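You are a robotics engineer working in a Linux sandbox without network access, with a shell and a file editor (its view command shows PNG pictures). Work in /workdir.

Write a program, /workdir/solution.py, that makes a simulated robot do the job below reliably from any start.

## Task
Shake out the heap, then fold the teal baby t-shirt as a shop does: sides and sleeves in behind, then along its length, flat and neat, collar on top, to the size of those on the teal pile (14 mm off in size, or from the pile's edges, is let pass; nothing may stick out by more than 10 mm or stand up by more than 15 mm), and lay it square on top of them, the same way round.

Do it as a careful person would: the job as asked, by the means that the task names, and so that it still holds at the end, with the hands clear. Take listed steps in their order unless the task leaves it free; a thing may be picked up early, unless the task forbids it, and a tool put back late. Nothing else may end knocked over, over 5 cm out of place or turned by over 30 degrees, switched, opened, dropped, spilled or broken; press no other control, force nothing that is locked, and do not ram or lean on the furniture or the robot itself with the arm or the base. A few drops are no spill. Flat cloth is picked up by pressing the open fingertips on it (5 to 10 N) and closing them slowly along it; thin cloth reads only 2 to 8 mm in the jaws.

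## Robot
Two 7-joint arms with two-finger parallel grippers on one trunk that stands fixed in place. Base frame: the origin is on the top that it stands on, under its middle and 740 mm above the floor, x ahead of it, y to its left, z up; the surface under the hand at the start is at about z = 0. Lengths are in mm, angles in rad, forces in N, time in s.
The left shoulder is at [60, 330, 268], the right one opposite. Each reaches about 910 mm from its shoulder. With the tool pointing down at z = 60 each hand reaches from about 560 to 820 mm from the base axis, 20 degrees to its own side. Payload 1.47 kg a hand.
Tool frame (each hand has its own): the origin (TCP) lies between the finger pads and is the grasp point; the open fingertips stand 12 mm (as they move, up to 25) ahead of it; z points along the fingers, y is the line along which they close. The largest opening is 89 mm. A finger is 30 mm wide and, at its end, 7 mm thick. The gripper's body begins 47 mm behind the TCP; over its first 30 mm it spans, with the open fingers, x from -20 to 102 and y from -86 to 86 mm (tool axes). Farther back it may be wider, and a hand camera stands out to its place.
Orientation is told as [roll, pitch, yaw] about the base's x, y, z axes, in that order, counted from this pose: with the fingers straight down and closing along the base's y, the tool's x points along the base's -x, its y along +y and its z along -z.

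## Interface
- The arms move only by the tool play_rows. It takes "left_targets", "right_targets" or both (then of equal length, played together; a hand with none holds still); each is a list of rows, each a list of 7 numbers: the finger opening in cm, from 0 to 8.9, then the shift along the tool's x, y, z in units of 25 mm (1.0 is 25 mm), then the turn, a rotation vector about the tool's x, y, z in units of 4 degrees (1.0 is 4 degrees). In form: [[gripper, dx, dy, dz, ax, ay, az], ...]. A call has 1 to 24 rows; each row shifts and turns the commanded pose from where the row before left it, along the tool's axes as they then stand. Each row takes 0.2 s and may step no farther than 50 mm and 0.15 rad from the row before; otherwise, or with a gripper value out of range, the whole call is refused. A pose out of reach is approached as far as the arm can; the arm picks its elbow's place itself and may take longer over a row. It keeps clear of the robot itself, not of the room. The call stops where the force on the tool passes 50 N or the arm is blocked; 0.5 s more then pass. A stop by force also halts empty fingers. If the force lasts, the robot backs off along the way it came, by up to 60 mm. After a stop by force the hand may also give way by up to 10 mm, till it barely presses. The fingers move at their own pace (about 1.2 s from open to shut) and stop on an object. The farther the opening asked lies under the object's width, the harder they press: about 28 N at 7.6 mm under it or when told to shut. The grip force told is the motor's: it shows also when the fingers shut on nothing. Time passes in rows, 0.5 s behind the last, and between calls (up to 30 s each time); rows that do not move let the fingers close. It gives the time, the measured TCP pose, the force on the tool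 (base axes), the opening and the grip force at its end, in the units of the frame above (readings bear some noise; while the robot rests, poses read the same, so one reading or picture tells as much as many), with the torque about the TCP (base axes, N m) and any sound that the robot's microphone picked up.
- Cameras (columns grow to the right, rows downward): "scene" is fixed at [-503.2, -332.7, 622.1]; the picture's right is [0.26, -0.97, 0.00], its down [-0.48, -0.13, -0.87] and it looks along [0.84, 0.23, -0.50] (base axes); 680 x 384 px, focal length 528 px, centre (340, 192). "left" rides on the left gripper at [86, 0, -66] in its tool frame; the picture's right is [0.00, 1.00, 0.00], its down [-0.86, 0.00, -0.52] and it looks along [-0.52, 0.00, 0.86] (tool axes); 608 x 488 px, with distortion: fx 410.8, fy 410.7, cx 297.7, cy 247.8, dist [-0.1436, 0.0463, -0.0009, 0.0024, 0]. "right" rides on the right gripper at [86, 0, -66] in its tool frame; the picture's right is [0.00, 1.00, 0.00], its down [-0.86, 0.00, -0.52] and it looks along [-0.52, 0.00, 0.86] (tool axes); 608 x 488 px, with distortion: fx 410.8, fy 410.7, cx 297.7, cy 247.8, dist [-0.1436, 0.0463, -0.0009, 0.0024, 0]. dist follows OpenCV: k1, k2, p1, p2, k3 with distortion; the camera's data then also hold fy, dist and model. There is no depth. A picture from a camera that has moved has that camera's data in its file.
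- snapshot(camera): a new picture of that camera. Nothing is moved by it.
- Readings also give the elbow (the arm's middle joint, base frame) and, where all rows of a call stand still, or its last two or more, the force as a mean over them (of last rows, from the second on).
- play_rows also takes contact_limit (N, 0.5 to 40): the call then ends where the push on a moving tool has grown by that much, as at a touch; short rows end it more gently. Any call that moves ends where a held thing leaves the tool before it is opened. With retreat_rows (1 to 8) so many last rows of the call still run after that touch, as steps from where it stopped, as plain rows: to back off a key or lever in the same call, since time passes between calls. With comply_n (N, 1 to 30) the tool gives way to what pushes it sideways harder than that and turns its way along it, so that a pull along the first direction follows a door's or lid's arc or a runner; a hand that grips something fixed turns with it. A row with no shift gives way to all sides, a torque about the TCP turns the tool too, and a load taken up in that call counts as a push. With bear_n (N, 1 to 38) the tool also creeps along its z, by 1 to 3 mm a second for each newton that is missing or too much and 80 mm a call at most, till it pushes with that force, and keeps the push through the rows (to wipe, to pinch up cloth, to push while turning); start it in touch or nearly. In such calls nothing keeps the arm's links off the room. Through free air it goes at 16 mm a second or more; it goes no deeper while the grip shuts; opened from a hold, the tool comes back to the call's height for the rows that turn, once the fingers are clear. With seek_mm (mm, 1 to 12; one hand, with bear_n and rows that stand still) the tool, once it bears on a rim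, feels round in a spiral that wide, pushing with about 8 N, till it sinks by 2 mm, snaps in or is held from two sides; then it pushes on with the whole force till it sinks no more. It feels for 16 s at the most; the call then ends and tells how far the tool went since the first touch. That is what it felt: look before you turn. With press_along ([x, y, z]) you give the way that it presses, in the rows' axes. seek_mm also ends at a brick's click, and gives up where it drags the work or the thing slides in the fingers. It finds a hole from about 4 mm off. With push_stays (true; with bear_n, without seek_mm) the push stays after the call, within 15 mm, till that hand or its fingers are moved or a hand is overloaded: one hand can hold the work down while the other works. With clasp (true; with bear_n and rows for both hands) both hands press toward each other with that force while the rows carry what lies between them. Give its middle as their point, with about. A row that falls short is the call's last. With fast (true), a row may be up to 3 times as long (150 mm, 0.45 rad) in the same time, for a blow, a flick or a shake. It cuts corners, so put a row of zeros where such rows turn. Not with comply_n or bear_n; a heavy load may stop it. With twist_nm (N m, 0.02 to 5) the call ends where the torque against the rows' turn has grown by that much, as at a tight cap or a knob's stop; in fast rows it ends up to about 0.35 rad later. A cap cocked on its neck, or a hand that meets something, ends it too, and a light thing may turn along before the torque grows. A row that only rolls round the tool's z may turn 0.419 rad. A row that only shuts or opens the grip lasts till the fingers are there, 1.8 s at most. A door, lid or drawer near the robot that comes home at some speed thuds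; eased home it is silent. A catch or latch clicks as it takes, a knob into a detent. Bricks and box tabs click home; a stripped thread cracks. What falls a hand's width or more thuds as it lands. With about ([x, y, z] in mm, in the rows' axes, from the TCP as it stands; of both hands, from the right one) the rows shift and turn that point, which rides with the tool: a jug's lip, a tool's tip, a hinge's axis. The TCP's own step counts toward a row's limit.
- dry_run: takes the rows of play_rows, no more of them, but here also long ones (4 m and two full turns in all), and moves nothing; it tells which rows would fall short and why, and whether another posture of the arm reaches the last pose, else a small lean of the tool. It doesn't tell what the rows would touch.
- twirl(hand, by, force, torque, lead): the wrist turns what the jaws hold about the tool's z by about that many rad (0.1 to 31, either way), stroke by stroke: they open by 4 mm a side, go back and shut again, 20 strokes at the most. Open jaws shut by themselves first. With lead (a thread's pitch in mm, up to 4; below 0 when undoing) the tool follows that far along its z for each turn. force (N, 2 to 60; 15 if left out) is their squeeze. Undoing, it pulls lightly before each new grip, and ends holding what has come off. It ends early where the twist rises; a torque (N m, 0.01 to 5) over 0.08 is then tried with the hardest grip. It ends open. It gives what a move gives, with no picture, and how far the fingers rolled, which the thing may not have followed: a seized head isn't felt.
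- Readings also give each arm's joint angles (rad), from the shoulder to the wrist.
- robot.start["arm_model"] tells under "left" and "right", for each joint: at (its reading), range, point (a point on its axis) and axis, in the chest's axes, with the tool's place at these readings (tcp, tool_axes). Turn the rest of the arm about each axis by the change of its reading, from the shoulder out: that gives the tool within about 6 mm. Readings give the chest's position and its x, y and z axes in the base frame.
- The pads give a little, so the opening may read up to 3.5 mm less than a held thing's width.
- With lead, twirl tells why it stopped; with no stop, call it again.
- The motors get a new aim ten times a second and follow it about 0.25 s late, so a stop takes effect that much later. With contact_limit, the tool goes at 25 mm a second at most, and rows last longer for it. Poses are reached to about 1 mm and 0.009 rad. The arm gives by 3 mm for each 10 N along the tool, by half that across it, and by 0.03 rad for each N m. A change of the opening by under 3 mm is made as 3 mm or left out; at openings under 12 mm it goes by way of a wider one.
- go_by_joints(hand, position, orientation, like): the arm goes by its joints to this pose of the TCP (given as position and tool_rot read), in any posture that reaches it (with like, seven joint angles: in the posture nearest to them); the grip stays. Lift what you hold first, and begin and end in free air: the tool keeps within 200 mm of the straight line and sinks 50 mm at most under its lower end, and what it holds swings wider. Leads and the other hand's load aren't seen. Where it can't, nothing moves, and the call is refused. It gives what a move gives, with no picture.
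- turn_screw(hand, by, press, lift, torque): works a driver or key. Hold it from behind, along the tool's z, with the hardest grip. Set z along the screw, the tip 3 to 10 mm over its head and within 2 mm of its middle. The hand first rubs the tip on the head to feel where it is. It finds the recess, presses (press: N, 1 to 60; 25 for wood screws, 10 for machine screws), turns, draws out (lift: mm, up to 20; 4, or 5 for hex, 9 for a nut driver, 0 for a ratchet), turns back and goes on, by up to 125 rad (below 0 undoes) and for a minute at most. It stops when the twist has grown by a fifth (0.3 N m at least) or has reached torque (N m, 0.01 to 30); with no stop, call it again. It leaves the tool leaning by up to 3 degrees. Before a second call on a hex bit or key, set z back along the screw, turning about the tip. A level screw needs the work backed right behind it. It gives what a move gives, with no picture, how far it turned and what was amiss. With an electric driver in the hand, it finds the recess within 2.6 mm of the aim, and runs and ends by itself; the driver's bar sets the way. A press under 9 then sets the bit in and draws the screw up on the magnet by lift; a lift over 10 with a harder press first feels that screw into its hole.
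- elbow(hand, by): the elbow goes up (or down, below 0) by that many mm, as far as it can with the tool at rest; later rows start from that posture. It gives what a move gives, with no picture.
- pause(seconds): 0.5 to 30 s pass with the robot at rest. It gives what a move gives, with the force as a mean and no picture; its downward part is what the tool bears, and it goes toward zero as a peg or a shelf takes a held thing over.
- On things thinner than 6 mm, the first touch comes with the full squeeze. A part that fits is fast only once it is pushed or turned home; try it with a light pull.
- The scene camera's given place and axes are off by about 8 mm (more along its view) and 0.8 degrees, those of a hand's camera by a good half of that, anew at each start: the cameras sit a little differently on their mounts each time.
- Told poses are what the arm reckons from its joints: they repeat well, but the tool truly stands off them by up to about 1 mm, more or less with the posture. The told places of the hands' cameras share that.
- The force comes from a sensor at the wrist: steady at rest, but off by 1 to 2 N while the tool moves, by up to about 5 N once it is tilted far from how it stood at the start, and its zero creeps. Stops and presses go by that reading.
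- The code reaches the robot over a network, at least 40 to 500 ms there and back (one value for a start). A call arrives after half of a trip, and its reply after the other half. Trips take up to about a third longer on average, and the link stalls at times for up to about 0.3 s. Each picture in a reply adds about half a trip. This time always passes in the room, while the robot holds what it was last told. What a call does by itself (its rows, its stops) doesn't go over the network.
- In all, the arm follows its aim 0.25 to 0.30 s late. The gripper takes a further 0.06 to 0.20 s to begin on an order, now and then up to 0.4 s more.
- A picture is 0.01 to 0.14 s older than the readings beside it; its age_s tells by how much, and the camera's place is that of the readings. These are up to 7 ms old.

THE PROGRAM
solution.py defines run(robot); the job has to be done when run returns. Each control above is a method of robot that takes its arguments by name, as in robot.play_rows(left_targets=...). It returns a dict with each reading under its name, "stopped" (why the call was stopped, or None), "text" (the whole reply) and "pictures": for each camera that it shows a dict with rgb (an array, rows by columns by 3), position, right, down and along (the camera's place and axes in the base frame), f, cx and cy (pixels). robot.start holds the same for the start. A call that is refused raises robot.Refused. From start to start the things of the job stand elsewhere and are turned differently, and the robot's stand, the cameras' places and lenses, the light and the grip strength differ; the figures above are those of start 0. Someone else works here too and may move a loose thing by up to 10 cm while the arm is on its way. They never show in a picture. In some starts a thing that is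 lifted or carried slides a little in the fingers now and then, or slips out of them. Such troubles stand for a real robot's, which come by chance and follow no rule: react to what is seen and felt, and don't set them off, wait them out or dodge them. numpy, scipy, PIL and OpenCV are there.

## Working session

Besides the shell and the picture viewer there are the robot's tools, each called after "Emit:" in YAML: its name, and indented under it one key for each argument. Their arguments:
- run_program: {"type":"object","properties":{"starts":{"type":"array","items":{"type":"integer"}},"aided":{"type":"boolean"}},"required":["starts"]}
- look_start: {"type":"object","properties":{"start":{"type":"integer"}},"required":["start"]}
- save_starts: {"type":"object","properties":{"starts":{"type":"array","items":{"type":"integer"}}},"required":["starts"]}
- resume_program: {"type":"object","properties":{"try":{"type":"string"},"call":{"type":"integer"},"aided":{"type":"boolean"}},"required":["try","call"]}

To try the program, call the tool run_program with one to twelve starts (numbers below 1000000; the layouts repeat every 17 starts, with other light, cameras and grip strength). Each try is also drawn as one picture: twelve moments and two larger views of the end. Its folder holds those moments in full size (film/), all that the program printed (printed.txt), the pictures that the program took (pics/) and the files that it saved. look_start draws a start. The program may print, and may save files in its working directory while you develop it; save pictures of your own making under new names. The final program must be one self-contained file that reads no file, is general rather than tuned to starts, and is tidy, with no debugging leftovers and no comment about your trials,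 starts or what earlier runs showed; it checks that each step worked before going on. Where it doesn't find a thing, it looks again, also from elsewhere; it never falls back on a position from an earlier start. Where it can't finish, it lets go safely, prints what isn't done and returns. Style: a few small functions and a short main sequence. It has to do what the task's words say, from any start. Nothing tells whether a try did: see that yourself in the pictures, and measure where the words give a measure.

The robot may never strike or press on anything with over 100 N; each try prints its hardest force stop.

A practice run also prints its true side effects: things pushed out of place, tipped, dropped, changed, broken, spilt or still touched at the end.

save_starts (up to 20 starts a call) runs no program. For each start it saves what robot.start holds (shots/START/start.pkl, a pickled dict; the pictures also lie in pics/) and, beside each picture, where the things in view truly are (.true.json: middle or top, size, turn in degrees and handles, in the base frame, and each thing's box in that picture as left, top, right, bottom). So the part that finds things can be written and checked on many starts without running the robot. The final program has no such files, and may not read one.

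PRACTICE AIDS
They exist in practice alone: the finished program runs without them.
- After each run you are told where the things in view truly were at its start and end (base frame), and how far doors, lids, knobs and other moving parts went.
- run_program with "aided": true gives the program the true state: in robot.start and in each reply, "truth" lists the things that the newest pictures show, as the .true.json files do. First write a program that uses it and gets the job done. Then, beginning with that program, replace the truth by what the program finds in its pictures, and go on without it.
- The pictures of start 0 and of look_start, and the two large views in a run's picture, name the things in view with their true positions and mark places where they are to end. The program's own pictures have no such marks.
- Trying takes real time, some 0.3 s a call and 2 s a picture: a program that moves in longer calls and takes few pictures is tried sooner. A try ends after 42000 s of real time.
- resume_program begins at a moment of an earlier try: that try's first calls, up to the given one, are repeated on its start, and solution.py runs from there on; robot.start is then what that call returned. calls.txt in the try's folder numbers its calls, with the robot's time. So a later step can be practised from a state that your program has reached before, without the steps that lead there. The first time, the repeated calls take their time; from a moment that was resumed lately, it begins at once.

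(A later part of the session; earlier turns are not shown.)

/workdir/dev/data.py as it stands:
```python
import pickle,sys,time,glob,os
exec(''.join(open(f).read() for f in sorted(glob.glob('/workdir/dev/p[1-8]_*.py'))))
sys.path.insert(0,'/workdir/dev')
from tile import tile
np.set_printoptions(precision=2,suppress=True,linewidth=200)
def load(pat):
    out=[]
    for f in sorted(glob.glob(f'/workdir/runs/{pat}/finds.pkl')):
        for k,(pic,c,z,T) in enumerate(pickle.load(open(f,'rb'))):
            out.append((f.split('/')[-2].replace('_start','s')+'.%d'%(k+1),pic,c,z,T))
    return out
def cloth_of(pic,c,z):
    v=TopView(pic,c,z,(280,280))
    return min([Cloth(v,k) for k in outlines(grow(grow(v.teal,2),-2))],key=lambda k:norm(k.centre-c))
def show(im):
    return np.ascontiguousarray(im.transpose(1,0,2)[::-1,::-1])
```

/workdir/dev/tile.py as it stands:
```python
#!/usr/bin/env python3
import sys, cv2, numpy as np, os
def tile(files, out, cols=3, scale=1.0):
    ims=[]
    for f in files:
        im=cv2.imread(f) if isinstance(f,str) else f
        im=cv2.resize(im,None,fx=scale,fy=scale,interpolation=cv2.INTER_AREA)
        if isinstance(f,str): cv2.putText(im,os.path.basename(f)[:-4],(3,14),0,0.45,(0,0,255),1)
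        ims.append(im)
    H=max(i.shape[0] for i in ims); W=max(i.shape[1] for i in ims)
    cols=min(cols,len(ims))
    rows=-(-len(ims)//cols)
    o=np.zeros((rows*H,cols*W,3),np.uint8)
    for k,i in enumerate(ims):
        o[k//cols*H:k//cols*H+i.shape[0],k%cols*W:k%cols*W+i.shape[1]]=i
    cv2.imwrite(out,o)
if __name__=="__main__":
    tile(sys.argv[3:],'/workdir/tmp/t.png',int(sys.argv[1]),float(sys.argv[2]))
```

```bash
cd /workdir && cat dev/p6_stack.py dev/p7_main.py
```

```text
# ---------------------------------------------------------------- stacking

def find_pile(cell):
    """The pile's top shirt, its axes and its size."""
    if cell.pile_top is None:
        cell.pile_at = cell.find(cell.pile_at, 30, 380).centre
        cell.pile_top = np.percentile(cell.relief(cell.pile_at, 20).within(Frame(cell.pile_at, [1, 0]), 120)[:, 2], 90)
    cloth = cell.find(cell.pile_at, cell.pile_top - 20, 330)
    cell.pile_at = cloth.centre
    return cloth, *box(cloth, print_direction(cloth))


def nearest_base(at):
    return min(BASE.values(), key=lambda base: norm(at - base))


class Approach:
    """How the folded shirt is drawn onto the pile: one side first or, if the pile lies between the arms, fold first.
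    It sets out from `stage` at `angle` to its length, held by an edge of some `thickness`, and climbs a `ramp` of
    (distance, height, lean). On the way it widens, its top layer creeps back and it lags in turning."""

    def __init__(self, cell, pile):
        self.side = np.sign(pile.side @ (pile.origin - cell.spot.origin))
        self.fold_first = abs(pile.origin[1]) < BASE["left"][1]
        if self.fold_first:
            self.stage, self.angle, self.axis = Frame(pile.place([225, 0]), pile.along), 180, 0
            self.thickness, self.widening, self.creep, self.lag = 3, 8, 8, 3
            self.ramp = (-116, 62, 25), (-71, 62, 30), (-41, 60, 35), (-15, 40, 35), (10, 14, 35)
        else:
            self.stage, self.angle, self.axis = Frame(cell.spot.origin - [15, 20], [1, 0]), 90 * self.side, 1
            self.thickness, self.widening, self.creep, self.lag = 5.5, 13.5, 0, np.interp(heading(pile.along), (0, 25), (0.5, 4))
            self.ramp = (-116, 87, 12), (-71, 90, 14), (-41, 90, 20), (-10, 59, 28), (16, 14, 35)


def drag_plan(cell, packet, size, pile, approach):
    """Take the packet by one edge, draw it round the arm's base and up onto the pile. Its other edge never
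    leaves the ground, which keeps the folds shut."""
    front, held, base = packet.turned(approach.angle), size[approach.axis] / 2 - 34, nearest_base(pile.origin)
    # Leaning away from the arm's base as well keeps the wrist from straightening out.
    away = 6 * np.sign(front.side @ (packet.origin - base)) * front.side
    track = [p + [0, 0, 1, 0, *away, 0] for p in nip(front.place([held, 0]), -front.along, 44, 14)]
    yaw, turn, way, kept = track[0][3], packet.turn_to(pile), pile.turned(approach.angle).along, away * approach.fold_first
    ramp = [pose(pile.place([-2, 0]) + (held + by) * way, cell.pile_top + z, yaw + turn + approach.lag, 0, lean * way + kept)
            for by, z, lean in approach.ramp]
    start = front.place([held + 20, 0])
    asides = np.outer(np.arange(-72, 73, 4), across(unit(ramp[0][:2] - start)))
    for share in np.linspace(0, 0.875, 8):
        options = start + share * (ramp[0][:2] - start) + asides * (share > 0 and not approach.fold_first)
        turned = turn * np.clip(2 * share - 0.8, 0, 1)
        lean = approach.ramp[0][2] * front.turned(turned).along + kept
        gap = np.minimum(norm(options - base) - 174, norm(options + 4.7 * lean - base) - 178)
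        room = np.minimum(sample(cell.room, options - cell.map_origin), 105) + 3 * np.minimum(gap, 0)
        height = np.interp(share, (0, 0.45), (35, ramp[0][2] - 10))
        track.append(pose(options[np.argmax(room - 0.2 * norm(asides))], height, yaw + turned, 0, lean))
    return cell.assign([track + ramp])


def dragged_pile(cell, hand, before, pile, way):
    """The axes of the pile's top shirt, which may have been dragged along since a picture. Its uncovered half tells."""
    half = Frame(pile.origin + 36 * way, way)
    face = patch(TopView(before, half.origin, cell.pile_top - 2), half, (-20, 20), 70)
    found, likeness = recognise(face, TopView(cell.picture(hand), half.origin, cell.pile_top - 2), half, 40)
    now = Frame(found.place([-36, 0]), pile.along).turned(np.clip(half.turn_to(found), -4, 4))
    ahead, aside = Frame(pile.origin, way).local(now.origin)
    log("PILE SHIFT", pile.local(now.origin).round(), round(half.turn_to(found)), round(likeness, 2))
    return now if likeness > 0.5 and ahead > 5 + abs(aside) else pile


def lay_on_pile(cell, plan, before, pile, size, approach):
    """Draw the packet onto the pile's top shirt, and push that back if it has come along. Gives its axes then."""
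    (hand, track), = plan.items()
    way = pile.turned(approach.angle).along
    cell.pinch(plan, approach.thickness)
    truth_now(cell, "drag0")
    cell.carry(plan, last=-4, step=25)
    truth_now(cell, "drag1")
    cell.carry(plan, first=-4, last=-2, step=22)
    now = dragged_pile(cell, hand, before, pile, way)
    track[:, :2] = now.place(pile.local(track[:, :2]))
    track[:, 3] += pile.turn_to(now)
    cell.carry(plan, first=-2, step=22)
    truth_now(cell, "drag2")
    cell.move({hand: [moved(track[-1], out * way, dz, 26) for out, dz in ((0, 0), (6, 0), (26, 2), (46, 8), (60, 100))]})
    shift = (now.origin - pile.origin) @ way
    if shift:
        push_edge(cell, now.origin + (size[approach.axis] / 2 + 8 - shift) * way, way, -12, shift + 25)
    return Frame(now.origin - shift * way, now.along)


def over_pile(cell, at, z, yaw, opening):
    """A pose above the pile, leaned and kept off as far as the arm needs so near its base."""
    out = at - nearest_base(at)
    return pose(at + max(130 - norm(out), 0) * unit(out), cell.pile_top + z, yaw, opening, np.clip((215 - norm(out)) / 4, 0, 22) * unit(out))


def pat(cell, pile, at):
    for hand, track in (cell.assign([[over_pile(cell, at, 45, heading(pile.along), 20)]], need=3) or {}).items():
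        cell.press(hand, track[0], 10)
        cell.move({hand: moved(cell.at[hand], dz=90)})


def pat_flat(cell, pile, size):
    """Press down what stands up on the shirt, until its highest point is little above the rest."""
    for attempt in range(7):
        relief = cell.relief(pile.origin, cell.pile_top)
        points = relief.within(pile, size - 12) - [0, 0, cell.pile_top]
        peak = points[points[:, 2] >= np.percentile(points[:, 2], 99)]
        *at, height = peak[norm(peak[:, :2] - np.median(peak[:, :2], axis=0)).argmin()]
        excess = height - min(np.median(points[:, 2]), 22)
        log("RELIEF", np.percentile(points[:, 2], [10, 50, 90, 99.5]).round(), pile.local(at).round(), "true", TRUTH.get("top_z", 0) - 40)
        draw_relief(relief, cell.pile_top)
        if excess < 8 + 0.7 * attempt:
            return
        pat(cell, pile, at)
    raise Setback("the shirt does not lie flat on the pile")


def push_edge(cell, goal, out, z, run):
    """Push from outside with shut fingers, at a height over the pile's top, until they stand at the goal."""
    edge = over_pile(cell, goal, z, heading(out) + 90, 0)
    track = [moved(edge, by * out, dz + norm(edge[4:6]) / 4) for by, dz in ((run, 55 - z), (run, 0), (0, 0), (26, 3), (26, 85 - z))]
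    for hand, track in (cell.assign([track]) or {}).items():
        cell.travel({hand: moved(track[0], dz=40)})
        cell.move({hand: track}, step=9)


def tuck_in(cell, outline, pile, size, depth):
    """Push in the part of the shirt that overhangs the pile most, to some depth past the edge, as it springs back."""
    beyond = np.abs(outline) - size / 2
    worst, axis = np.unravel_index(beyond.argmax(), beyond.shape)
    at = outline[(beyond[:, axis] > beyond.max() - 4) & (norm(outline - outline[worst]) < 30)].mean(0)
    at[axis] = np.sign(at[axis]) * size[axis] / 2
    out = np.sign(at[axis]) * (pile.along, pile.side)[axis]
    log("TUCK", at.round())
    push_edge(cell, pile.place(at) - depth * out, out, 6, 36 + depth)
    pat(cell, pile, pile.place(at) - 15 * out)


def neaten(cell, face, pile, size):
    """Flatten and square the shirt on the pile, and check that its outline and its face are where the pile's are."""
    for attempt in range(5):
        pat_flat(cell, pile, size)
        cloth = cell.find(pile.origin, cell.pile_top + 11, 400)
        outline = pile.local(cloth.outline)
        overhang = np.array([outline.max(0), -outline.min(0)]) - size / 2
        now, likeness = recognise(face, TopView(cloth.view.picture, pile.origin, cell.pile_top + 22), pile)
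        shift, turn, hem_shows = np.abs(pile.local(now.origin)), pile.turn_to(now), hem_beyond_collar(cloth)
        log("ON PILE", pile.local(now.origin).round(), round(turn), round(likeness, 2), "beyond", overhang.ravel().round(), "hem", round(hem_beyond_collar(cloth)))
        judge(cell, cloth)
        if attempt < 4 and hem_shows > 10:
            smooth_collar(cell, cloth, pile, 0, cell.pile_top)
        elif attempt < 4 and 7 < overhang.max() < 25:
            tuck_in(cell, outline, pile, size, 6 + 4 * attempt)
        else:
            break
    if overhang.max() > 9.5 or overhang.sum(0).max() > 13.5 or likeness < 0.55 or (shift > [9, 12]).any() or abs(turn) > 5.5:
        raise Setback("the shirt does not lie square on the pile")
    if hem_shows > 10:
        raise Setback("the hem sticks out from under the collar")


def undo_folds(cell):
    """Hang the shirt from the middle of its top layer, on the pile or on the table, and lay it out."""
    at, floor = cell.shirt_at, 0
    if norm(at - cell.pile_at) < 130:
        points = cell.relief(cell.pile_at, cell.pile_top).within(Frame(cell.pile_at, [1, 0]), 150)
        raised = points[points[:, 2] > cell.pile_top + 8, :2]
        at, floor = (raised.mean(0), cell.pile_top) if len(raised) > 1000 else (at, 0)
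    if not floor:
        cloth = cell.find_shirt(z=10)
        at = cloth.view.origin + np.unravel_index(depth_map(cloth.mask).argmin(), cloth.mask.shape)[::-1]
    for shift in (0, 25, 45):
        plan = one_hand_plan(cell, grip(at + shift * unit(cell.spot.origin - at), 90, 44, np.array([8, 0]), floor + 4))
        if plan:
            return lift_and_lay(cell, plan)
    raise Setback("there is no room to lift the shirt")


def stack(cell):
    top_shirt, pile, size = find_pile(cell)
    approach = Approach(cell, pile)
    cloth, packet, packet_size = finished_packet(cell, approach.stage, size)
    face = patch(TopView(cloth.view.picture, packet.origin, 22), packet, (-65, 65), 65)
    plan = drag_plan(cell, packet, packet_size, pile, approach)
    if not plan:
        raise Setback("the pile is out of reach")
    pile = lay_on_pile(cell, plan, top_shirt.view.picture, pile, size, approach)
    neaten(cell, face, pile, size)


# ---------------------------------------------------------------- the job

def fold_and_stack(cell):
    survey(cell)
    if cell.spot is None:
        set_basket_aside(cell)
        survey(cell)
    if cell.spot is None:
        raise Setback("there is no room between the two arms to spread the shirt")
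    log("survey", cell.shirt_at, cell.pile_at, cell.spot.origin, heading(cell.spot.along))
    save_cell(cell)
    if cell.pile_top is not None:
        log("UNDO")
        undo_folds(cell)
    _, pile, size = find_pile(cell)
    log("pile", pile.origin.round(), round(heading(pile.along)), size.round(), cell.pile_top)
    cloth, frame = spread_face_down(cell)
    log("FLAT")
    check_time(cell, 200)
    approach = Approach(cell, pile)
    strip = fold_sides(cell, cloth, frame, size[1] - approach.widening, approach.side)
    fold_in_half(cell, *strip, approach.creep)
    stack(cell)
    log("DONE")


def keep_trying(cell, step, name):
    for _ in range(ROUNDS):
        try:
            step(cell)
            print(f"Done: {name}.")
            return
        except (Setback, ValueError, IndexError) as trouble:  # The last two: a picture lacks what was looked for.
            print(f"This attempt is given up: {trouble}.")
            log("ROUND SETBACK", repr(trouble), traceback.format_exc() * (not isinstance(trouble, Setback)))
            cell.let_go()
        check_time(cell)
    print(f"Not done: {name}.")


def run(robot):
    cell = Cell(robot)
    keep_trying(cell, fold_and_stack, "folding the shirt and laying it square on the pile")
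    if cell.basket_home:
        keep_trying(cell, put_basket_back, "putting the basket back")
    with suppress(Setback):
        cell.travel({})
```

```bash
cd /workdir && COLS=6 python3 dev/pair.py 064
```

```text
(no output)
```

View /workdir/tmp/t.png

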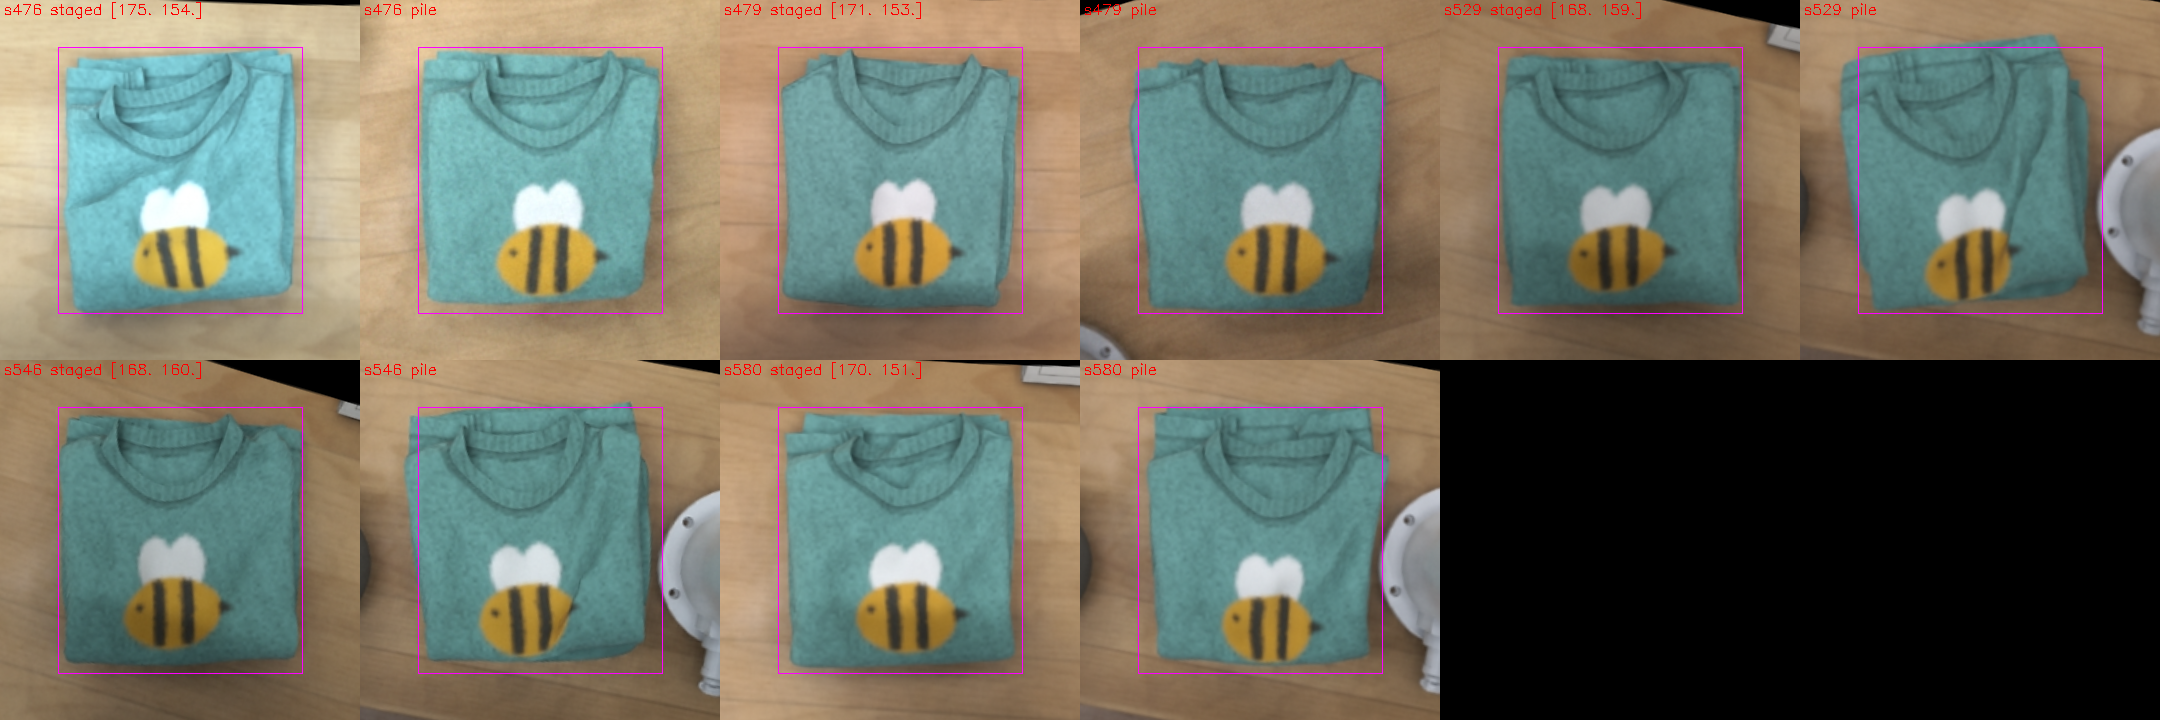

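```bash
cd /workdir && ls runs/064_start529/*.png | head -40; for s in 529 546 580 476 479; do echo == $s; grep -B1 "^T drag0" runs/064_start$s/log.txt | cut -c1-200;  grep -A12 "^T drag0" runs/064_start$s/log.txt | cut -c1-200 | grep -v "^T drag0"; done
```

```text
runs/064_start529/film.png
runs/064_start529/o01_t135.png
runs/064_start529/o02_t146.png
runs/064_start529/o03_t158.png
runs/064_start529/o04_t190.png
runs/064_start529/o05_t228.png
runs/064_start529/o06_t263.png
runs/064_start529/o07_t301.png
runs/064_start529/o08_t330.png
runs/064_start529/o09_t364.png
runs/064_start529/o10_t398.png
runs/064_start529/o11_t409.png
runs/064_start529/o12_t440.png
runs/064_start529/o13_h.png
runs/064_start529/o14_h.png
runs/064_start529/o15_h.png
runs/064_start529/o16_h.png
runs/064_start529/o17_h.png
runs/064_start529/o18_h.png
runs/064_start529/o19_t613.png
runs/064_start529/o20_judge.png
runs/064_start529/o21_h.png
runs/064_start529/o22_h.png
runs/064_start529/o23_h.png
runs/064_start529/o24_h.png
runs/064_start529/o25_h.png
runs/064_start529/o26_h.png
runs/064_start529/o27_h.png
runs/064_start529/o28_t900.png
runs/064_start529/o29_t910.png
runs/064_start529/o30_t937.png
runs/064_start529/o31_t974.png
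runs/064_start529/o32_t1012.png
runs/064_start529/s_basket76.png
== 529
  mv t=451.2 real=1356 r cmd[225, -145, 3, 284, -16, 6, 0] got[219, -140, 30] yaw-77 w5.0 F[-2, -1, 13] 
T drag0 [[347, -83, 11], [354, -148, 11], [282, -128, 5], [260, -91, 9]] [346, -106, 7] 0.27 top 35.0
T   piles [([52, -175, 30], 11), ([60, -163, 10], 9)]
  mv t=454.1 real=1381 r cmd[114, -162, 101, 284, -27, 5, 0] got[103, -160, 122] yaw-78 w4.0 F[0, 0, 0] 
T drag1 [[205, -106, 10], [212, -171, 10], [146, -149, 27], [134, -111, 44]] [200, -132, 6] 0.21 top 116.0
T   piles [([52, -175, 30], 11), ([60, -163, 10], 9)]
  mv t=455.9 real=1399 r cmd[40, -177, 98, 284, -36, -1, 0] got[26, -177, 118] yaw-79 w4.0 F[0, 1, 0] 
   truth [[152, -103, 19], [172, -166, 27], [100, -152, 50], [75, -118, 59]] [148, -133, 36] 0.24 top 113.0 corners [[1, -118, 98], [38, -248, 81], [181, -209, 10], [142, -68, 13]]
PILE SHIFT [ 1. -1.] -1 0.78
  mv t=457.7 real=1423 r cmd[-10, -186, 52, 284, -36, -1, 0] got[-24, -186, 72] yaw-79 w4.0 F[0, 1, 0] 
T drag2 [[126, -105, 49], [141, -166, 50], [64, -158, 45], [37, -123, 48]] [114, -138, 46] 0.29 top 80.0
T   piles [([52, -175, 30], 11), ([60, -163, 10], 9)]
  mv t=460.4 real=1444 r cmd[-69, -198, 152, 284, -36, -1, 26] got[-83, -198, 173] yaw-78 w26.1 F[0, 0, 0] 
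  mv t=462.4 real=1446 l cmd[260, 460, 328, 180, 0, 0, 89] got[260, 460, 340] yaw-180 w88.8 F[0, 0, 0] r cmd[-69, -198, 245, 284, -36, -1, 26] got[-83, -197, 266] yaw-78 w26.1 F[0, 1, 0] 
== 546
  mv t=504.4 real=1374 r cmd[226, -146, 3, 287, -16, 5, 0] got[220, -142, 30] yaw-75 w5.2 F[-2, 0, 7] 
T drag0 [[346, -78, 11], [356, -151, 12], [280, -99, 9], [293, -156, 11]] [349, -105, 7] 0.26 top 36.0
T   piles [([52, -175, 30], 11), ([60, -163, 10], 9)]
  mv t=508.5 real=1417 r cmd[113, -162, 101, 284, -27, 5, 0] got[103, -160, 122] yaw-78 w4.0 F[0, 0, 0] 
T drag1 [[204, -112, 10], [209, -183, 9], [148, -125, 30], [157, -184, 41]] [202, -139, 6] 0.21 top 117.0
T   piles [([52, -175, 30], 11), ([60, -163, 10], 9)]
  mv t=511.3 real=1447 r cmd[40, -176, 98, 284, -36, -1, 0] got[26, -177, 118] yaw-78 w4.0 F[0, 0, 0] 
   truth [[154, -112, 20], [166, -182, 27], [99, -130, 54], [104, -191, 56]] [154, -144, 32] 0.23 top 113.0 corners [[3, -118, 83], [37, -244, 78], [181, -216, 24], [144, -72, 12]]
PILE SHIFT [-0. -1.] -1 0.69
  mv t=514.1 real=1476 r cmd[-10, -186, 52, 284, -36, -1, 0] got[-24, -186, 73] yaw-78 w4.0 F[0, 0, 0] 
T drag2 [[129, -116, 51], [139, -181, 49], [60, -137, 48], [67, -199, 53]] [122, -148, 46] 0.29 top 76.0
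T   piles [([52, -175, 30], 11), ([60, -163, 10], 9)]
  mv t=517.7 real=1501 r cmd[-69, -198, 152, 284, -36, -1, 26] got[-83, -198, 174] yaw-78 w26.0 F[0, 0, 0] 
  mv t=520.0 real=1503 l cmd[260, 460, 328, 180, 0, 0, 89] got[260, 460, 340] yaw-180 w88.8 F[1, 0, 0] r cmd[-69, -198, 245, 284, -36, -1, 26] got[-83, -199, 266] yaw-78 w26.0 F[0, 0, 0] 
== 580
  mv t=482.3 real=1386 r cmd[225, -137, 2, 274, -14, 5, 0] got[218, -133, 30] yaw-87 w5.2 F[-4, 1, 10] 
T drag0 [[348, -92, 22], [349, -158, 10], [262, -142, 9], [268, -93, 13]] [344, -127, 19] 0.26 top 35.0
T   piles [([52, -175, 30], 11), ([60, -163, 10], 9)]
  mv t=485.3 real=1420 r cmd[113, -164, 101, 284, -26, 5, 0] got[102, -162, 124] yaw-78 w4.1 F[-1, 1, -1] 
T drag1 [[205, -129, 18], [202, -194, 10], [140, -173, 59], [140, -126, 47]] [199, -167, 14] 0.2 top 123.0
T   piles [([52, -175, 30], 11), ([60, -163, 10], 9)]
  mv t=487.3 real=1443 r cmd[40, -178, 98, 284, -35, -1, 0] got[25, -179, 119] yaw-78 w4.1 F[0, 0, -1] 
   truth [[161, -127, 26], [163, -189, 29], [80, -182, 68], [84, -134, 65]] [154, -171, 39] 0.23 top 116.0 corners [[12, -112, 93], [26, -244, 88], [175, -227, 19], [155, -91, 21]]
PILE SHIFT [ 1. -1.] -1 0.77
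  mv t=489.3 real=1466 r cmd[-10, -188, 52, 284, -35, -1, 0] got[-25, -189, 72] yaw-78 w4.1 F[-1, 1, 0] 
T drag2 [[128, -134, 55], [134, -190, 51], [39, -191, 49], [42, -141, 53]] [120, -173, 58] 0.27 top 72.0
T   piles [([52, -175, 30], 11), ([60, -163, 10], 9)]
  mv t=492.3 real=1488 r cmd[-69, -200, 152, 284, -35, -1, 26] got[-84, -200, 174] yaw-78 w26.1 F[-1, 0, 0] 
  mv t=494.1 real=1490 l cmd[260, 460, 328, 180, 0, 0, 89] got[260, 460, 341] yaw180 w88.7 F[-1, 0, 0] r cmd[-69, -200, 245, 284, -35, -1, 26] got[-84, -200, 266] yaw-78 w26.1 F[-1, 0, 0] 
== 476
  mv t=368.3 real=1255 r cmd[244, -60, 2, 182, 7, -14, 0] got[249, -66, 32] yaw-177 w6.3 F[-1, -4, 16] 
T drag0 [[317, 22, 14], [325, -39, 15], [233, -60, 3], [235, -23, 23]] [311, -7, 7] 0.25 top 40.0
T   piles []
  mv t=374.9 real=1327 r cmd[253, -501, 125, 172, -2, -12, 0] got[252, -507, 149] yaw171 w5.6 F[0, 0, 0] 
T drag1 [[338, -482, 29], [331, -514, 97], [243, -498, 115], [246, -478, 80]] [328, -486, 76] 0.16 top 146.0
T   piles [([245, -573, 30], -9), ([253, -578, 10], -11)]
  mv t=376.6 real=1344 r cmd[242, -576, 128, 172, -3, -20, 0] got[240, -585, 151] yaw172 w5.6 F[0, 0, 0] 
   truth [[334, -517, 56], [321, -578, 101], [232, -571, 118], [237, -538, 95]] [317, -550, 85] 0.22 top 147.0 corners [[183, -602, 104], [323, -607, 116], [346, -498, 35], [181, -468, 33]]
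PILE SHIFT [ 3. -1.] -1 0.53
  mv t=378.7 real=1365 r cmd[233, -632, 52, 172, -5, -35, 0] got[231, -646, 72] yaw172 w5.2 F[0, 0, 1] 
T drag2 [[330, -547, 52], [317, -619, 55], [224, -622, 46], [233, -584, 63]] [312, -591, 47] 0.27 top 76.0
T   piles [([245, -573, 30], -9), ([253, -578, 10], -11)]
  mv t=381.2 real=1383 r cmd[224, -691, 152, 172, -5, -35, 26] got[221, -706, 173] yaw171 w26.2 F[0, -1, -1] 
  mv t=383.1 real=1385 l cmd[260, 460, 328, 180, 0, 0, 89] got[260, 460, 341] yaw-180 w88.9 F[0, 0, -1] r cmd[224, -691, 245, 172, -5, -35, 26] got[222, -706, 266] yaw171 w26.2 F[0, 0, 0] 
== 479
  mv t=428.0 real=1362 r cmd[239, -71, 2, 181, 6, -14, 0] got[243, -76, 31] yaw-178 w7.2 F[0, -2, 10] 
T drag0 [[308, -3, 15], [305, -48, 15], [234, -63, 4], [240, 26, 14]] [314, -31, 7] 0.25 top 38.0
T   piles []
  mv t=433.5 real=1414 r cmd[196, -461, 125, 164, -3, -11, 0] got[194, -465, 149] yaw164 w6.8 F[0, 0, 0] 
T drag1 [[279, -456, 23], [263, -474, 100], [192, -455, 112], [212, -423, 14]] [269, -470, 78] 0.16 top 150.0
T   piles [([178, -530, 30], -17), ([186, -537, 10], -19)]
  mv t=435.5 real=1438 r cmd[174, -532, 128, 164, -6, -19, 0] got[171, -540, 151] yaw163 w6.8 F[0, 0, 0] 
   truth [[273, -475, 54], [244, -538, 107], [171, -525, 116], [201, -443, 43]] [251, -523, 88] 0.22 top 152.0 corners [[104, -542, 111], [234, -575, 117], [278, -457, 30], [124, -417, 41]]
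PILE SHIFT [ 2. -1.] -1 0.68
  mv t=437.7 real=1462 r cmd[158, -587, 52, 164, -10, -34, 0] got[154, -600, 73] yaw164 w6.8 F[-1, 0, 1] 
T drag2 [[264, -504, 56], [232, -582, 53], [156, -573, 47], [197, -464, 54]] [243, -560, 47] 0.27 top 78.0
T   piles [([178, -530, 30], -17), ([186, -537, 10], -19)]
  mv t=440.5 real=1482 r cmd[141, -644, 152, 164, -10, -34, 26] got[137, -658, 173] yaw164 w25.6 F[-1, -1, 0] 
  mv t=443.1 real=1485 l cmd[260, 460, 328, 180, 0, 0, 89] got[260, 460, 340] yaw180 w88.8 F[0, 0, 0] r cmd[141, -644, 245, 164, -10, -34, 26] got[137, -659, 266] yaw164 w25.6 F[-1, -1, 0] 
```

```bash
cd /workdir && cat dev/p5_fold.py
```

```text
# ---------------------------------------------------------------- folding

def fold_track(start, end, opening, last_z, arch=0.8, z=0.5, lean=0):
    """A grip whose inner finger stands on `start`, and the arc that takes it over to `end`."""
    way, radius = unit(end - start), norm(end - start) / 2
    track = nip(start, way, opening, lean, z)
    for angle in np.linspace(0, np.pi, 9)[1:]:
        height = arch * radius * np.sin(angle) + last_z * min(1, 2 * angle / np.pi)
        track.append(pose(start + way * radius * (1 - np.cos(angle)), height, track[0][3]))
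    return track


def fold_over(cell, plan, way, least=1.1):
    cell.pinch(plan, least)
    cell.carry(plan)
    cell.release(plan, 26 * way)


def slide(cell, start, goal, height, force=8, overshoot=0):
    """Press on the folded shirt with open fingers, and shift and turn it from one frame to another."""
    turn = start.turn_to(goal)
    turn += overshoot * np.sign(turn)
    plan = cell.assign(*[[np.linspace(pose(start.origin, height, yaw, OPEN), pose(goal.origin, height, yaw + turn, OPEN), 7)]
                         for yaw in heading(start.along) + np.array([90, 135, 45, 0] if abs(turn) > 1 else [0, 90])])
    if not plan:
        raise Setback("there is no room to slide the shirt")
    for hand, track in plan.items():
        cell.press(hand, track[0], force)
        cell.move({hand: cell.at[hand] + track[1:] - track[0]}, step=25)
        cell.move({hand: moved(cell.at[hand], dz=90)})


def fold_side(cell, cloth, frame, side, line):
    """Turn one side and its sleeve over; `line` gives the fold's distance from the middle along the shirt."""
    local = frame.local(cloth.outline) * [1, side]
    sleeve = local[local[:, 1] > local[:, 1].max() - 12].mean(0)

    def track(along, edge, slack, last_z):
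        start, end = edge - 22, 2 * line(along) - (edge - 22) + slack
        return fold_track(frame.place([along, side * start]), frame.place([along, side * end]), 28, last_z)

    arms = [track(sleeve[0] - 5, sleeve[1] - deeper, 8, 10) for deeper in (0, 25)]
    seams = [track(along, np.max(side * np.array(edges(cloth, frame, along))), 0, 7) for along in (22, 40, 58)]
    plan = cell.assign(*product(arms[:1], seams), need=0) or cell.assign(*product(arms, seams))
    if not plan:
        raise Setback("there is no room to fold a side in")
    fold_over(cell, plan, -side * frame.side)


def find_strip(cell, along):
    """The shirt with its sides folded in, the axes at its hem, and its length."""
    cloth = cell.find_shirt(z=6)
    middle, size = box(cloth, along)
    frame = Frame(middle.place([-size[0] / 2, 0]), middle.along)
    log("strip", size.round(), frame.origin.round(), [np.round(edges(cloth, frame, at)).astype(int).tolist() for at in range(10, 310, 40)])
    return cloth, frame, size[0]


def fold_sides(cell, cloth, frame, width, side):
    """Fold in the given side, and then the other. The first will trail on the way to the pile and slacken
    at the hem, so it is taken in a little more there."""
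    taper = np.poly1d([5 / 240, -5])
    fold_side(cell, cloth, frame, side, taper + width / 2)
    cloth = cell.find_shirt(z=4)
    frame, _ = fit_pattern(cloth, frame, folded=side)
    stations = np.arange(20, 290, 30)
    first = np.poly1d(np.polyfit(stations, [np.max(side * np.array(edges(cloth, frame, at))) for at in stations], 1))
    log("edges", [np.round(edges(cloth, frame, at)).astype(int).tolist() for at in range(10, 310, 40)])
    fold_side(cell, cloth, frame, -side, lambda along: np.clip(width + taper(along) - first(along), width / 2 - 8, width / 2 + 8))
    return find_strip(cell, frame.along)


def find_packet(cell):
    cloth = cell.find_shirt(z=12, height=330)
    return cloth, *box(cloth, print_direction(cloth))


def half_fold_plan(cell, cloth, frame, length, need):
    """Bring the shoulders over onto the hem. They go up first, which draws the hem in by about 45 mm."""
    tracks = []
    for side in (64, -64):
        inset = np.clip(length / 2 + 162 - far_end(cloth, frame, side, 24), 0, 12)
        held, end = length / 2 + 127 - inset, 93 + inset
        way = [(held - 4, 45), (held - 5, 90), (held - 6, 125), (0.73 * held + 0.27 * end, 120),
               (0.43 * held + 0.57 * end, 103), (end + 36, 62), (end, 20)]
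        grasp = nip(frame.place([held, side]), -frame.along, 36)
        tracks.append(grasp + [pose(frame.place([along, side]), z, grasp[0][3]) for along, z in way])
    return cell.assign(tracks, need=need)


def find_hem(cell, frame):
    """The middle of the hem in a frame, seen past the raised shoulders."""
    view = TopView(cell.picture("left"), frame.place([45, 0]), 6, (110, 110))
    teal = np.argwhere(opened(view.teal, 3))[:, ::-1] + view.origin
    local = frame.local(teal[norm(teal - cell.pile_at) > 140])
    if len(local) < 500:
        raise Setback("the hem is not to be seen")
    hem = np.percentile(local[:, 0], 3)
    return np.array([hem, np.percentile(local[local[:, 0] < hem + 30, 1], [2, 98]).mean()])


def fold_in_half(cell, cloth, frame, length, beyond):
    """Lay the collar on the hem, or some mm beyond it."""
    plan = half_fold_plan(cell, cloth, frame, length, 1)
    if not plan:
        grasp = Frame(frame.place([90, 0]), frame.along)
        slide(cell, grasp, Frame(grasp.origin - (cell.spot.local(frame.origin)[0] + 194) * frame.along, frame.along), 36)
        cloth, frame, length = find_strip(cell, frame.along)
        plan = half_fold_plan(cell, cloth, frame, length, -8)
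    if not plan:
        raise Setback("there is no room to fold the shirt in half")
    cell.pinch(plan, 3.0)
    cell.carry(plan, last=-2)
    hem = find_hem(cell, frame)
    log("hem at", hem.round(), frame.place(hem).round())
    shift = frame.place(np.clip(hem - [45 + beyond, 0], -15, 15)) - frame.origin
    cell.carry({hand: [moved(p, shift) for p in track] for hand, track in plan.items()}, first=-2)
    cell.release(plan, -26 * frame.along)
    cell.shirt_at = frame.place(hem + [length / 4, 0])


def turn_round(cell, stage):
    """Slide the folded shirt on the table until it lies the way of a frame."""
    for _ in range(3):
        cloth, packet, size = find_packet(cell)
        log("packet", packet.origin.round(), round(heading(packet.along)), size.round())
        if abs(packet.turn_to(stage)) < 18:
            return cloth, packet, size
        slide(cell, packet, stage, 42, overshoot=10)
        cell.shirt_at = stage.origin
    raise Setback("the folded shirt would not turn")


def collar_lies_flat(cloth, packet):
    """A collar that stands up, or has flopped onto the chest, casts deep shadows."""
    bee = Frame(cloth.yellow.mean(0), packet.along)
    collar, chest = (patch(cloth.view, bee, along, 65, cloth.view.light) for along in ((72, 115), (40, 60)))
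    log("collar", round(np.percentile(collar, 3) / np.median(chest), 2))
    return np.percentile(collar, 3) > 0.69 * np.median(chest)


def hem_beyond_collar(cloth):
    """How far the hem shows from under the collar. The print lies 13 mm above the level of the view."""
    packet, size = box(cloth, print_direction(cloth))
    bee, camera = cloth.yellow.mean(0), cloth.view.picture["position"]
    bee += (camera[:2] - bee) * 13 / (camera[2] - cloth.view.level)
    return size[0] / 2 - packet.local(bee)[0] - PRINT_TO_COLLAR


def smooth_collar(cell, cloth, packet, side, floor=0):
    """Pin the chest down with one finger while the other opens over the collar and strokes it outward.
    Pushing on a little shifts the top layer toward the hem's edge."""
    push = np.clip(hem_beyond_collar(cloth) - 4, 0, 14)
    wide, shut = nip(Frame(cloth.yellow.mean(0), packet.along).place([46, side]), -packet.along, OPEN, -10, floor + 5)
    for hand, track in (cell.assign([[shut, moved(wide, push * packet.along)]]) or {}).items():
        cell.travel({hand: moved(track[0], dz=100)})
        cell.move({hand: track[0]}, step=12)
        cell.move({hand: track[1]}, step=5)
        cell.move({hand: moved(track[1], dz=90)})


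def finished_packet(cell, stage, wanted):
    """The folded shirt, turned round. It must have the size wanted, and its collar must lie flat and level with the hem."""
    for attempt in range(4):
        cloth, packet, size = turn_round(cell, stage)
        hem_shows = hem_beyond_collar(cloth)
        log("staged", (size - wanted).round(), "bee", (hem_shows + PRINT_TO_COLLAR).round())
        if collar_lies_flat(cloth, packet) and hem_shows < 9:
            if np.abs(size - wanted + [0, 3]).max() > 12.5:
                raise Setback("the folded shirt is not of the pile's size")
            return cloth, packet, size
        if attempt < 3:
            log("SWEEP")
            smooth_collar(cell, cloth, packet, (0, 40, -40)[attempt])
    raise Setback("the collar does not lie flat and level with the hem")
```

```bash
cd /workdir && for d in runs/05[7-9]_* runs/06[0-4]_*; do s=${d#*start}; [ -f $d/log.txt ] || continue; n=${s%%_*}; if [ $((n % 17)) -eq 2 ]; then echo "== $d"; awk '/^packet/{p=$0} /^  mv t=/{m=$0} /^T drag0/{match(m,/r cmd\[[^]]*\]/); a=substr(m,RSTART,RLENGTH); first=1} /^T drag2/{match(m,/r cmd\[[^]]*\]/); b=substr(m,RSTART,RLENGTH)} /^ON PILE/{if(first){print p, a, b; print "    ", $0}; first=0}' $d/log.txt; fi; done; grep RELIEF runs/064_start529/log.txt; grep RELIEF runs/064_start476/log.txt
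```

```text
== runs/057_start393
== runs/057_start410
== runs/057_start427
== runs/057_start444
== runs/058_start427
 r cmd[224, -134, 2, 277, -15, 4, 0] r cmd[-9, -187, 52, 281, -34, -7, 0]
     ON PILE [3. 4.] 6 0.81 beyond [11. 17. -2. -7.] hem 13
== runs/059_start427
 r cmd[223, -134, 2, 277, -15, 4, 0] r cmd[-11, -187, 52, 281, -35, -1, 0]
     ON PILE [-3.  2.] 2 0.85 beyond [ 6. 11. -3. -3.] hem 17
== runs/060_start427
 r cmd[223, -134, 2, 277, -15, 4, 0] r cmd[-12, -187, 52, 281, -40, -2, 0]
     ON PILE [-6.  3.] 3 0.88 beyond [ 2. 13.  8. -4.] hem 15
== runs/061_start427
 r cmd[223, -134, 2, 277, -15, 4, 0] r cmd[-12, -192, 52, 281, -35, -1, 0]
     ON PILE hem 16
== runs/062_start427
 r cmd[223, -134, 2, 277, -15, 4, 0] r cmd[-11, -192, 52, 281, -35, -1, 0]
     ON PILE hem 17
== runs/063_start461
packet [ 275. -134.] 4 [172. 164.] r cmd[223, -138, 2, 274, -14, 5, 0] r cmd[-14, -192, 54, 281, -35, -1, 0]
     ON PILE [-11. -13.] -7 0.83 beyond [-2. -5.  5. 18.] hem 5
== runs/063_start478
== runs/063_start495
packet [ 277. -123.] 8 [172. 170.] r cmd[225, -130, 2, 278, -15, 4, 0] r cmd[-13, -191, 52, 281, -35, -1, 0]
     ON PILE [ -6. -10.] -4 0.66 beyond [10.  1. -2. 10.] hem 21
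== runs/063_start512
packet [ 278. -134.] 7 [167. 160.] r cmd[229, -140, 2, 277, -15, 4, 0] r cmd[-10, -193, 52, 281, -35, -1, 0]
     ON PILE [-5. -9.] -3 0.68 beyond [16. -6. -0. 14.] hem 21
== runs/064_start529
packet [ 274. -133.] 14 [168. 159.] r cmd[225, -145, 3, 284, -16, 6, 0] r cmd[-10, -186, 52, 284, -36, -1, 0]
     ON PILE [-3.  5.] 4 0.79 beyond [12. 13. -1. -7.] hem 14
== runs/064_start546
packet [ 274. -131.] 17 [168. 160.] r cmd[226, -146, 3, 287, -16, 5, 0] r cmd[-10, -186, 52, 284, -36, -1, 0]
     ON PILE [-2.  4.] 3 0.86 beyond [ 6. 10. -7. -5.] hem 7
== runs/064_start563
== runs/064_start580
packet [ 276. -134.] 4 [170. 151.] r cmd[225, -137, 2, 274, -14, 5, 0] r cmd[-10, -188, 52, 284, -35, -1, 0]
     ON PILE [-7. -4.] -4 0.81 beyond [ 3. -4. -4.  5.] hem 15
RELIEF [12. 26. 34. 38.] [-12. -46.] true 36.0
RELIEF [12. 24. 33. 36.] [-21.  58.] true 35.0
RELIEF [12. 24. 32. 34.] [ 57. -51.] true 34.0
RELIEF [12. 24. 30. 34.] [ -7. -51.] true 33.0
RELIEF [12. 26. 30. 36.] [ -8. -51.] true 32.0
RELIEF [12. 26. 30. 39.] [ -7. -50.] true 31.0
RELIEF [14. 24. 30. 36.] [-11. -67.] true 31.0
RELIEF [14. 26. 30. 38.] [ -9. -67.] true 31.0
RELIEF [14. 24. 30. 38.] [-10. -70.] true 31.0
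RELIEF [14. 24. 30. 38.] [-11. -70.] true 31.0
RELIEF [15. 24. 30. 38.] [-11. -70.] true 31.0
RELIEF [15. 26. 30. 38.] [-11. -69.] true 31.0
RELIEF [15. 24. 30. 39.] [-13. -66.] true 31.0
RELIEF [14. 26. 32. 33.] [-32.  19.] true 34.0
RELIEF [16. 26. 32. 33.] [-52. -44.] true 32.0
RELIEF [14. 24. 30. 32.] [ -7. -23.] true 30.0
RELIEF [15. 24. 28. 32.] [-22. -16.] true 30.0
```

```bash
cd /workdir && grep -n "no room to fold" -B22 runs/064_start563/log.txt | grep -v "^[0-9]*-  mv\|truth" | cut -c1-220; grep -h "^survey" runs/064_start5*/log.txt; for s in 529 546 563 580; do echo $s; awk '/^FLAT/{f=1} /^strip/{f=0} f && /assign/' runs/064_start$s/log.txt; done; python3 dev/tile.py 3 0.7 runs/064_start563/o05_t272.png runs/064_start563/o06_t315.png runs/064_start563/o07_t347.png
```

```text
115-find 6 [343.  34.] 92109 whole  hem None misfit 3.0
116-sleeves [197. 194.] 3 6 hem [173.  40.] -1 
117-FLAT
118-  assign least 7 {'right': [426.0, -151.0, 0.0, 179.0], 'left': [195.0, -77.0, 0.0, 179.0]}
131-find 7 [341.  64.] 72405 whole  hem None misfit 24.5
132-edges [[-82, 126], [-82, 127], [-81, 127], [-81, 127], [-81, 126], [-79, 169], [-81, 182], [-86, 129]]
133-  assign least -28 {'right': [402.0, 215.0, 0.0, 180.0], 'left': [196.0, 154.0, 0.0, 0.0]}
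134-  assign least -17 {'right': [402.0, 190.0, 0.0, 180.0], 'left': [196.0, 154.0, 0.0, 0.0]}
135:ROUND SETBACK Setback('there is no room to fold a side in') 
survey [ 73.49395752 145.22644043] [  43.53424072 -182.42468262] [304.  20.] 10.0
survey [  46.94502258 -181.73394775] [  49.67879747 -174.95068565] [310.  20.] 10.0
survey [ 73.39997864 149.25067139] [  43.40542603 -182.43243408] [302.  20.] 10.0
survey [  42.28388977 -177.04907227] [  49.13773087 -174.46094987] [310.  20.] 10.0
survey [ 72.83824158 147.75970459] [  44.34706116 -184.31176758] [304.  20.] 10.0
survey [344.73852539  90.67681885] [  43.52792358 -184.10162354] [304.  40.] 10.0
survey [ 281.26931763 -126.50048828] [  43.15496826 -184.61737061] [302.  20.] 10.0
survey [ 73.31758118 147.74304199] [  44.94595337 -185.17565918] [304.  20.] 10.0
529
  assign least 31 {'left': [424.0, -123.0, 0.0, 191.0], 'right': [213.0, -124.0, 0.0, 191.0]}
  assign least 8 {'left': [354.0, 201.0, 0.0, 11.0], 'right': [184.0, 123.0, 0.0, 371.0]}
546
  assign least 4 {'left': [446.0, -144.0, 0.0, 196.0], 'right': [214.0, -143.0, 0.0, 196.0]}
  assign least 9 {'left': [352.0, 222.0, 0.0, 15.0], 'right': [150.0, 94.0, 0.0, 195.0]}
563
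  assign least 7 {'right': [426.0, -151.0, 0.0, 179.0], 'left': [195.0, -77.0, 0.0, 179.0]}
  assign least -28 {'right': [402.0, 215.0, 0.0, 180.0], 'left': [196.0, 154.0, 0.0, 0.0]}
  assign least -17 {'right': [402.0, 190.0, 0.0, 180.0], 'left': [196.0, 154.0, 0.0, 0.0]}
  assign least 27 {'left': [399.0, 61.0, 4.0, 270.0]}
  assign least 20 {'left': [280.0, 259.0, 0.0, 261.0]}
  assign least 23 {'right': [372.0, 3.0, 0.0, 114.0], 'left': [271.0, 229.0, 0.0, 114.0]}
  assign least 15 {'left': [364.0, 175.0, 0.0, 52.0], 'right': [203.0, -33.0, 0.0, 232.0]}
  assign least 5 {'left': [141.0, 153.0, 2.0, 91.0], 'right': [145.0, -73.0, 0.0, 91.0]}
  assign least -0 {'right': [434.0, -101.0, 0.0, 118.0]}
  assign least 14 {'right': [372.0, -140.0, 0.0, 287.0], 'left': [266.0, 215.0, 0.0, 107.0]}
  assign least 12 {'left': [354.0, 235.0, 0.0, 58.0], 'right': [159.0, -77.0, 0.0, 238.0]}
  assign least 11 {'left': [309.0, 142.0, 6.0, 272.0], 'right': [324.0, -11.0, 6.0, 92.0]}
  assign least 19 {'left': [414.0, -132.0, 0.0, 187.0], 'right': [179.0, -92.0, 0.0, 187.0]}
  assign least -1 {'right': [373.0, 229.0, 0.0, 368.0], 'left': [167.0, 145.0, 1.0, 8.0]}
  assign least 9 {'right': [376.0, 205.0, 0.0, 368.0], 'left': [185.0, 149.0, 0.0, 8.0]}
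580
  assign least 25 {'left': [385.0, -122.0, 0.0, 189.0], 'right': [210.0, -112.0, 0.0, 369.0]}
  assign least 15 {'right': [361.0, 181.0, 0.0, 190.0], 'left': [151.0, 113.0, 0.0, 190.0]}
```

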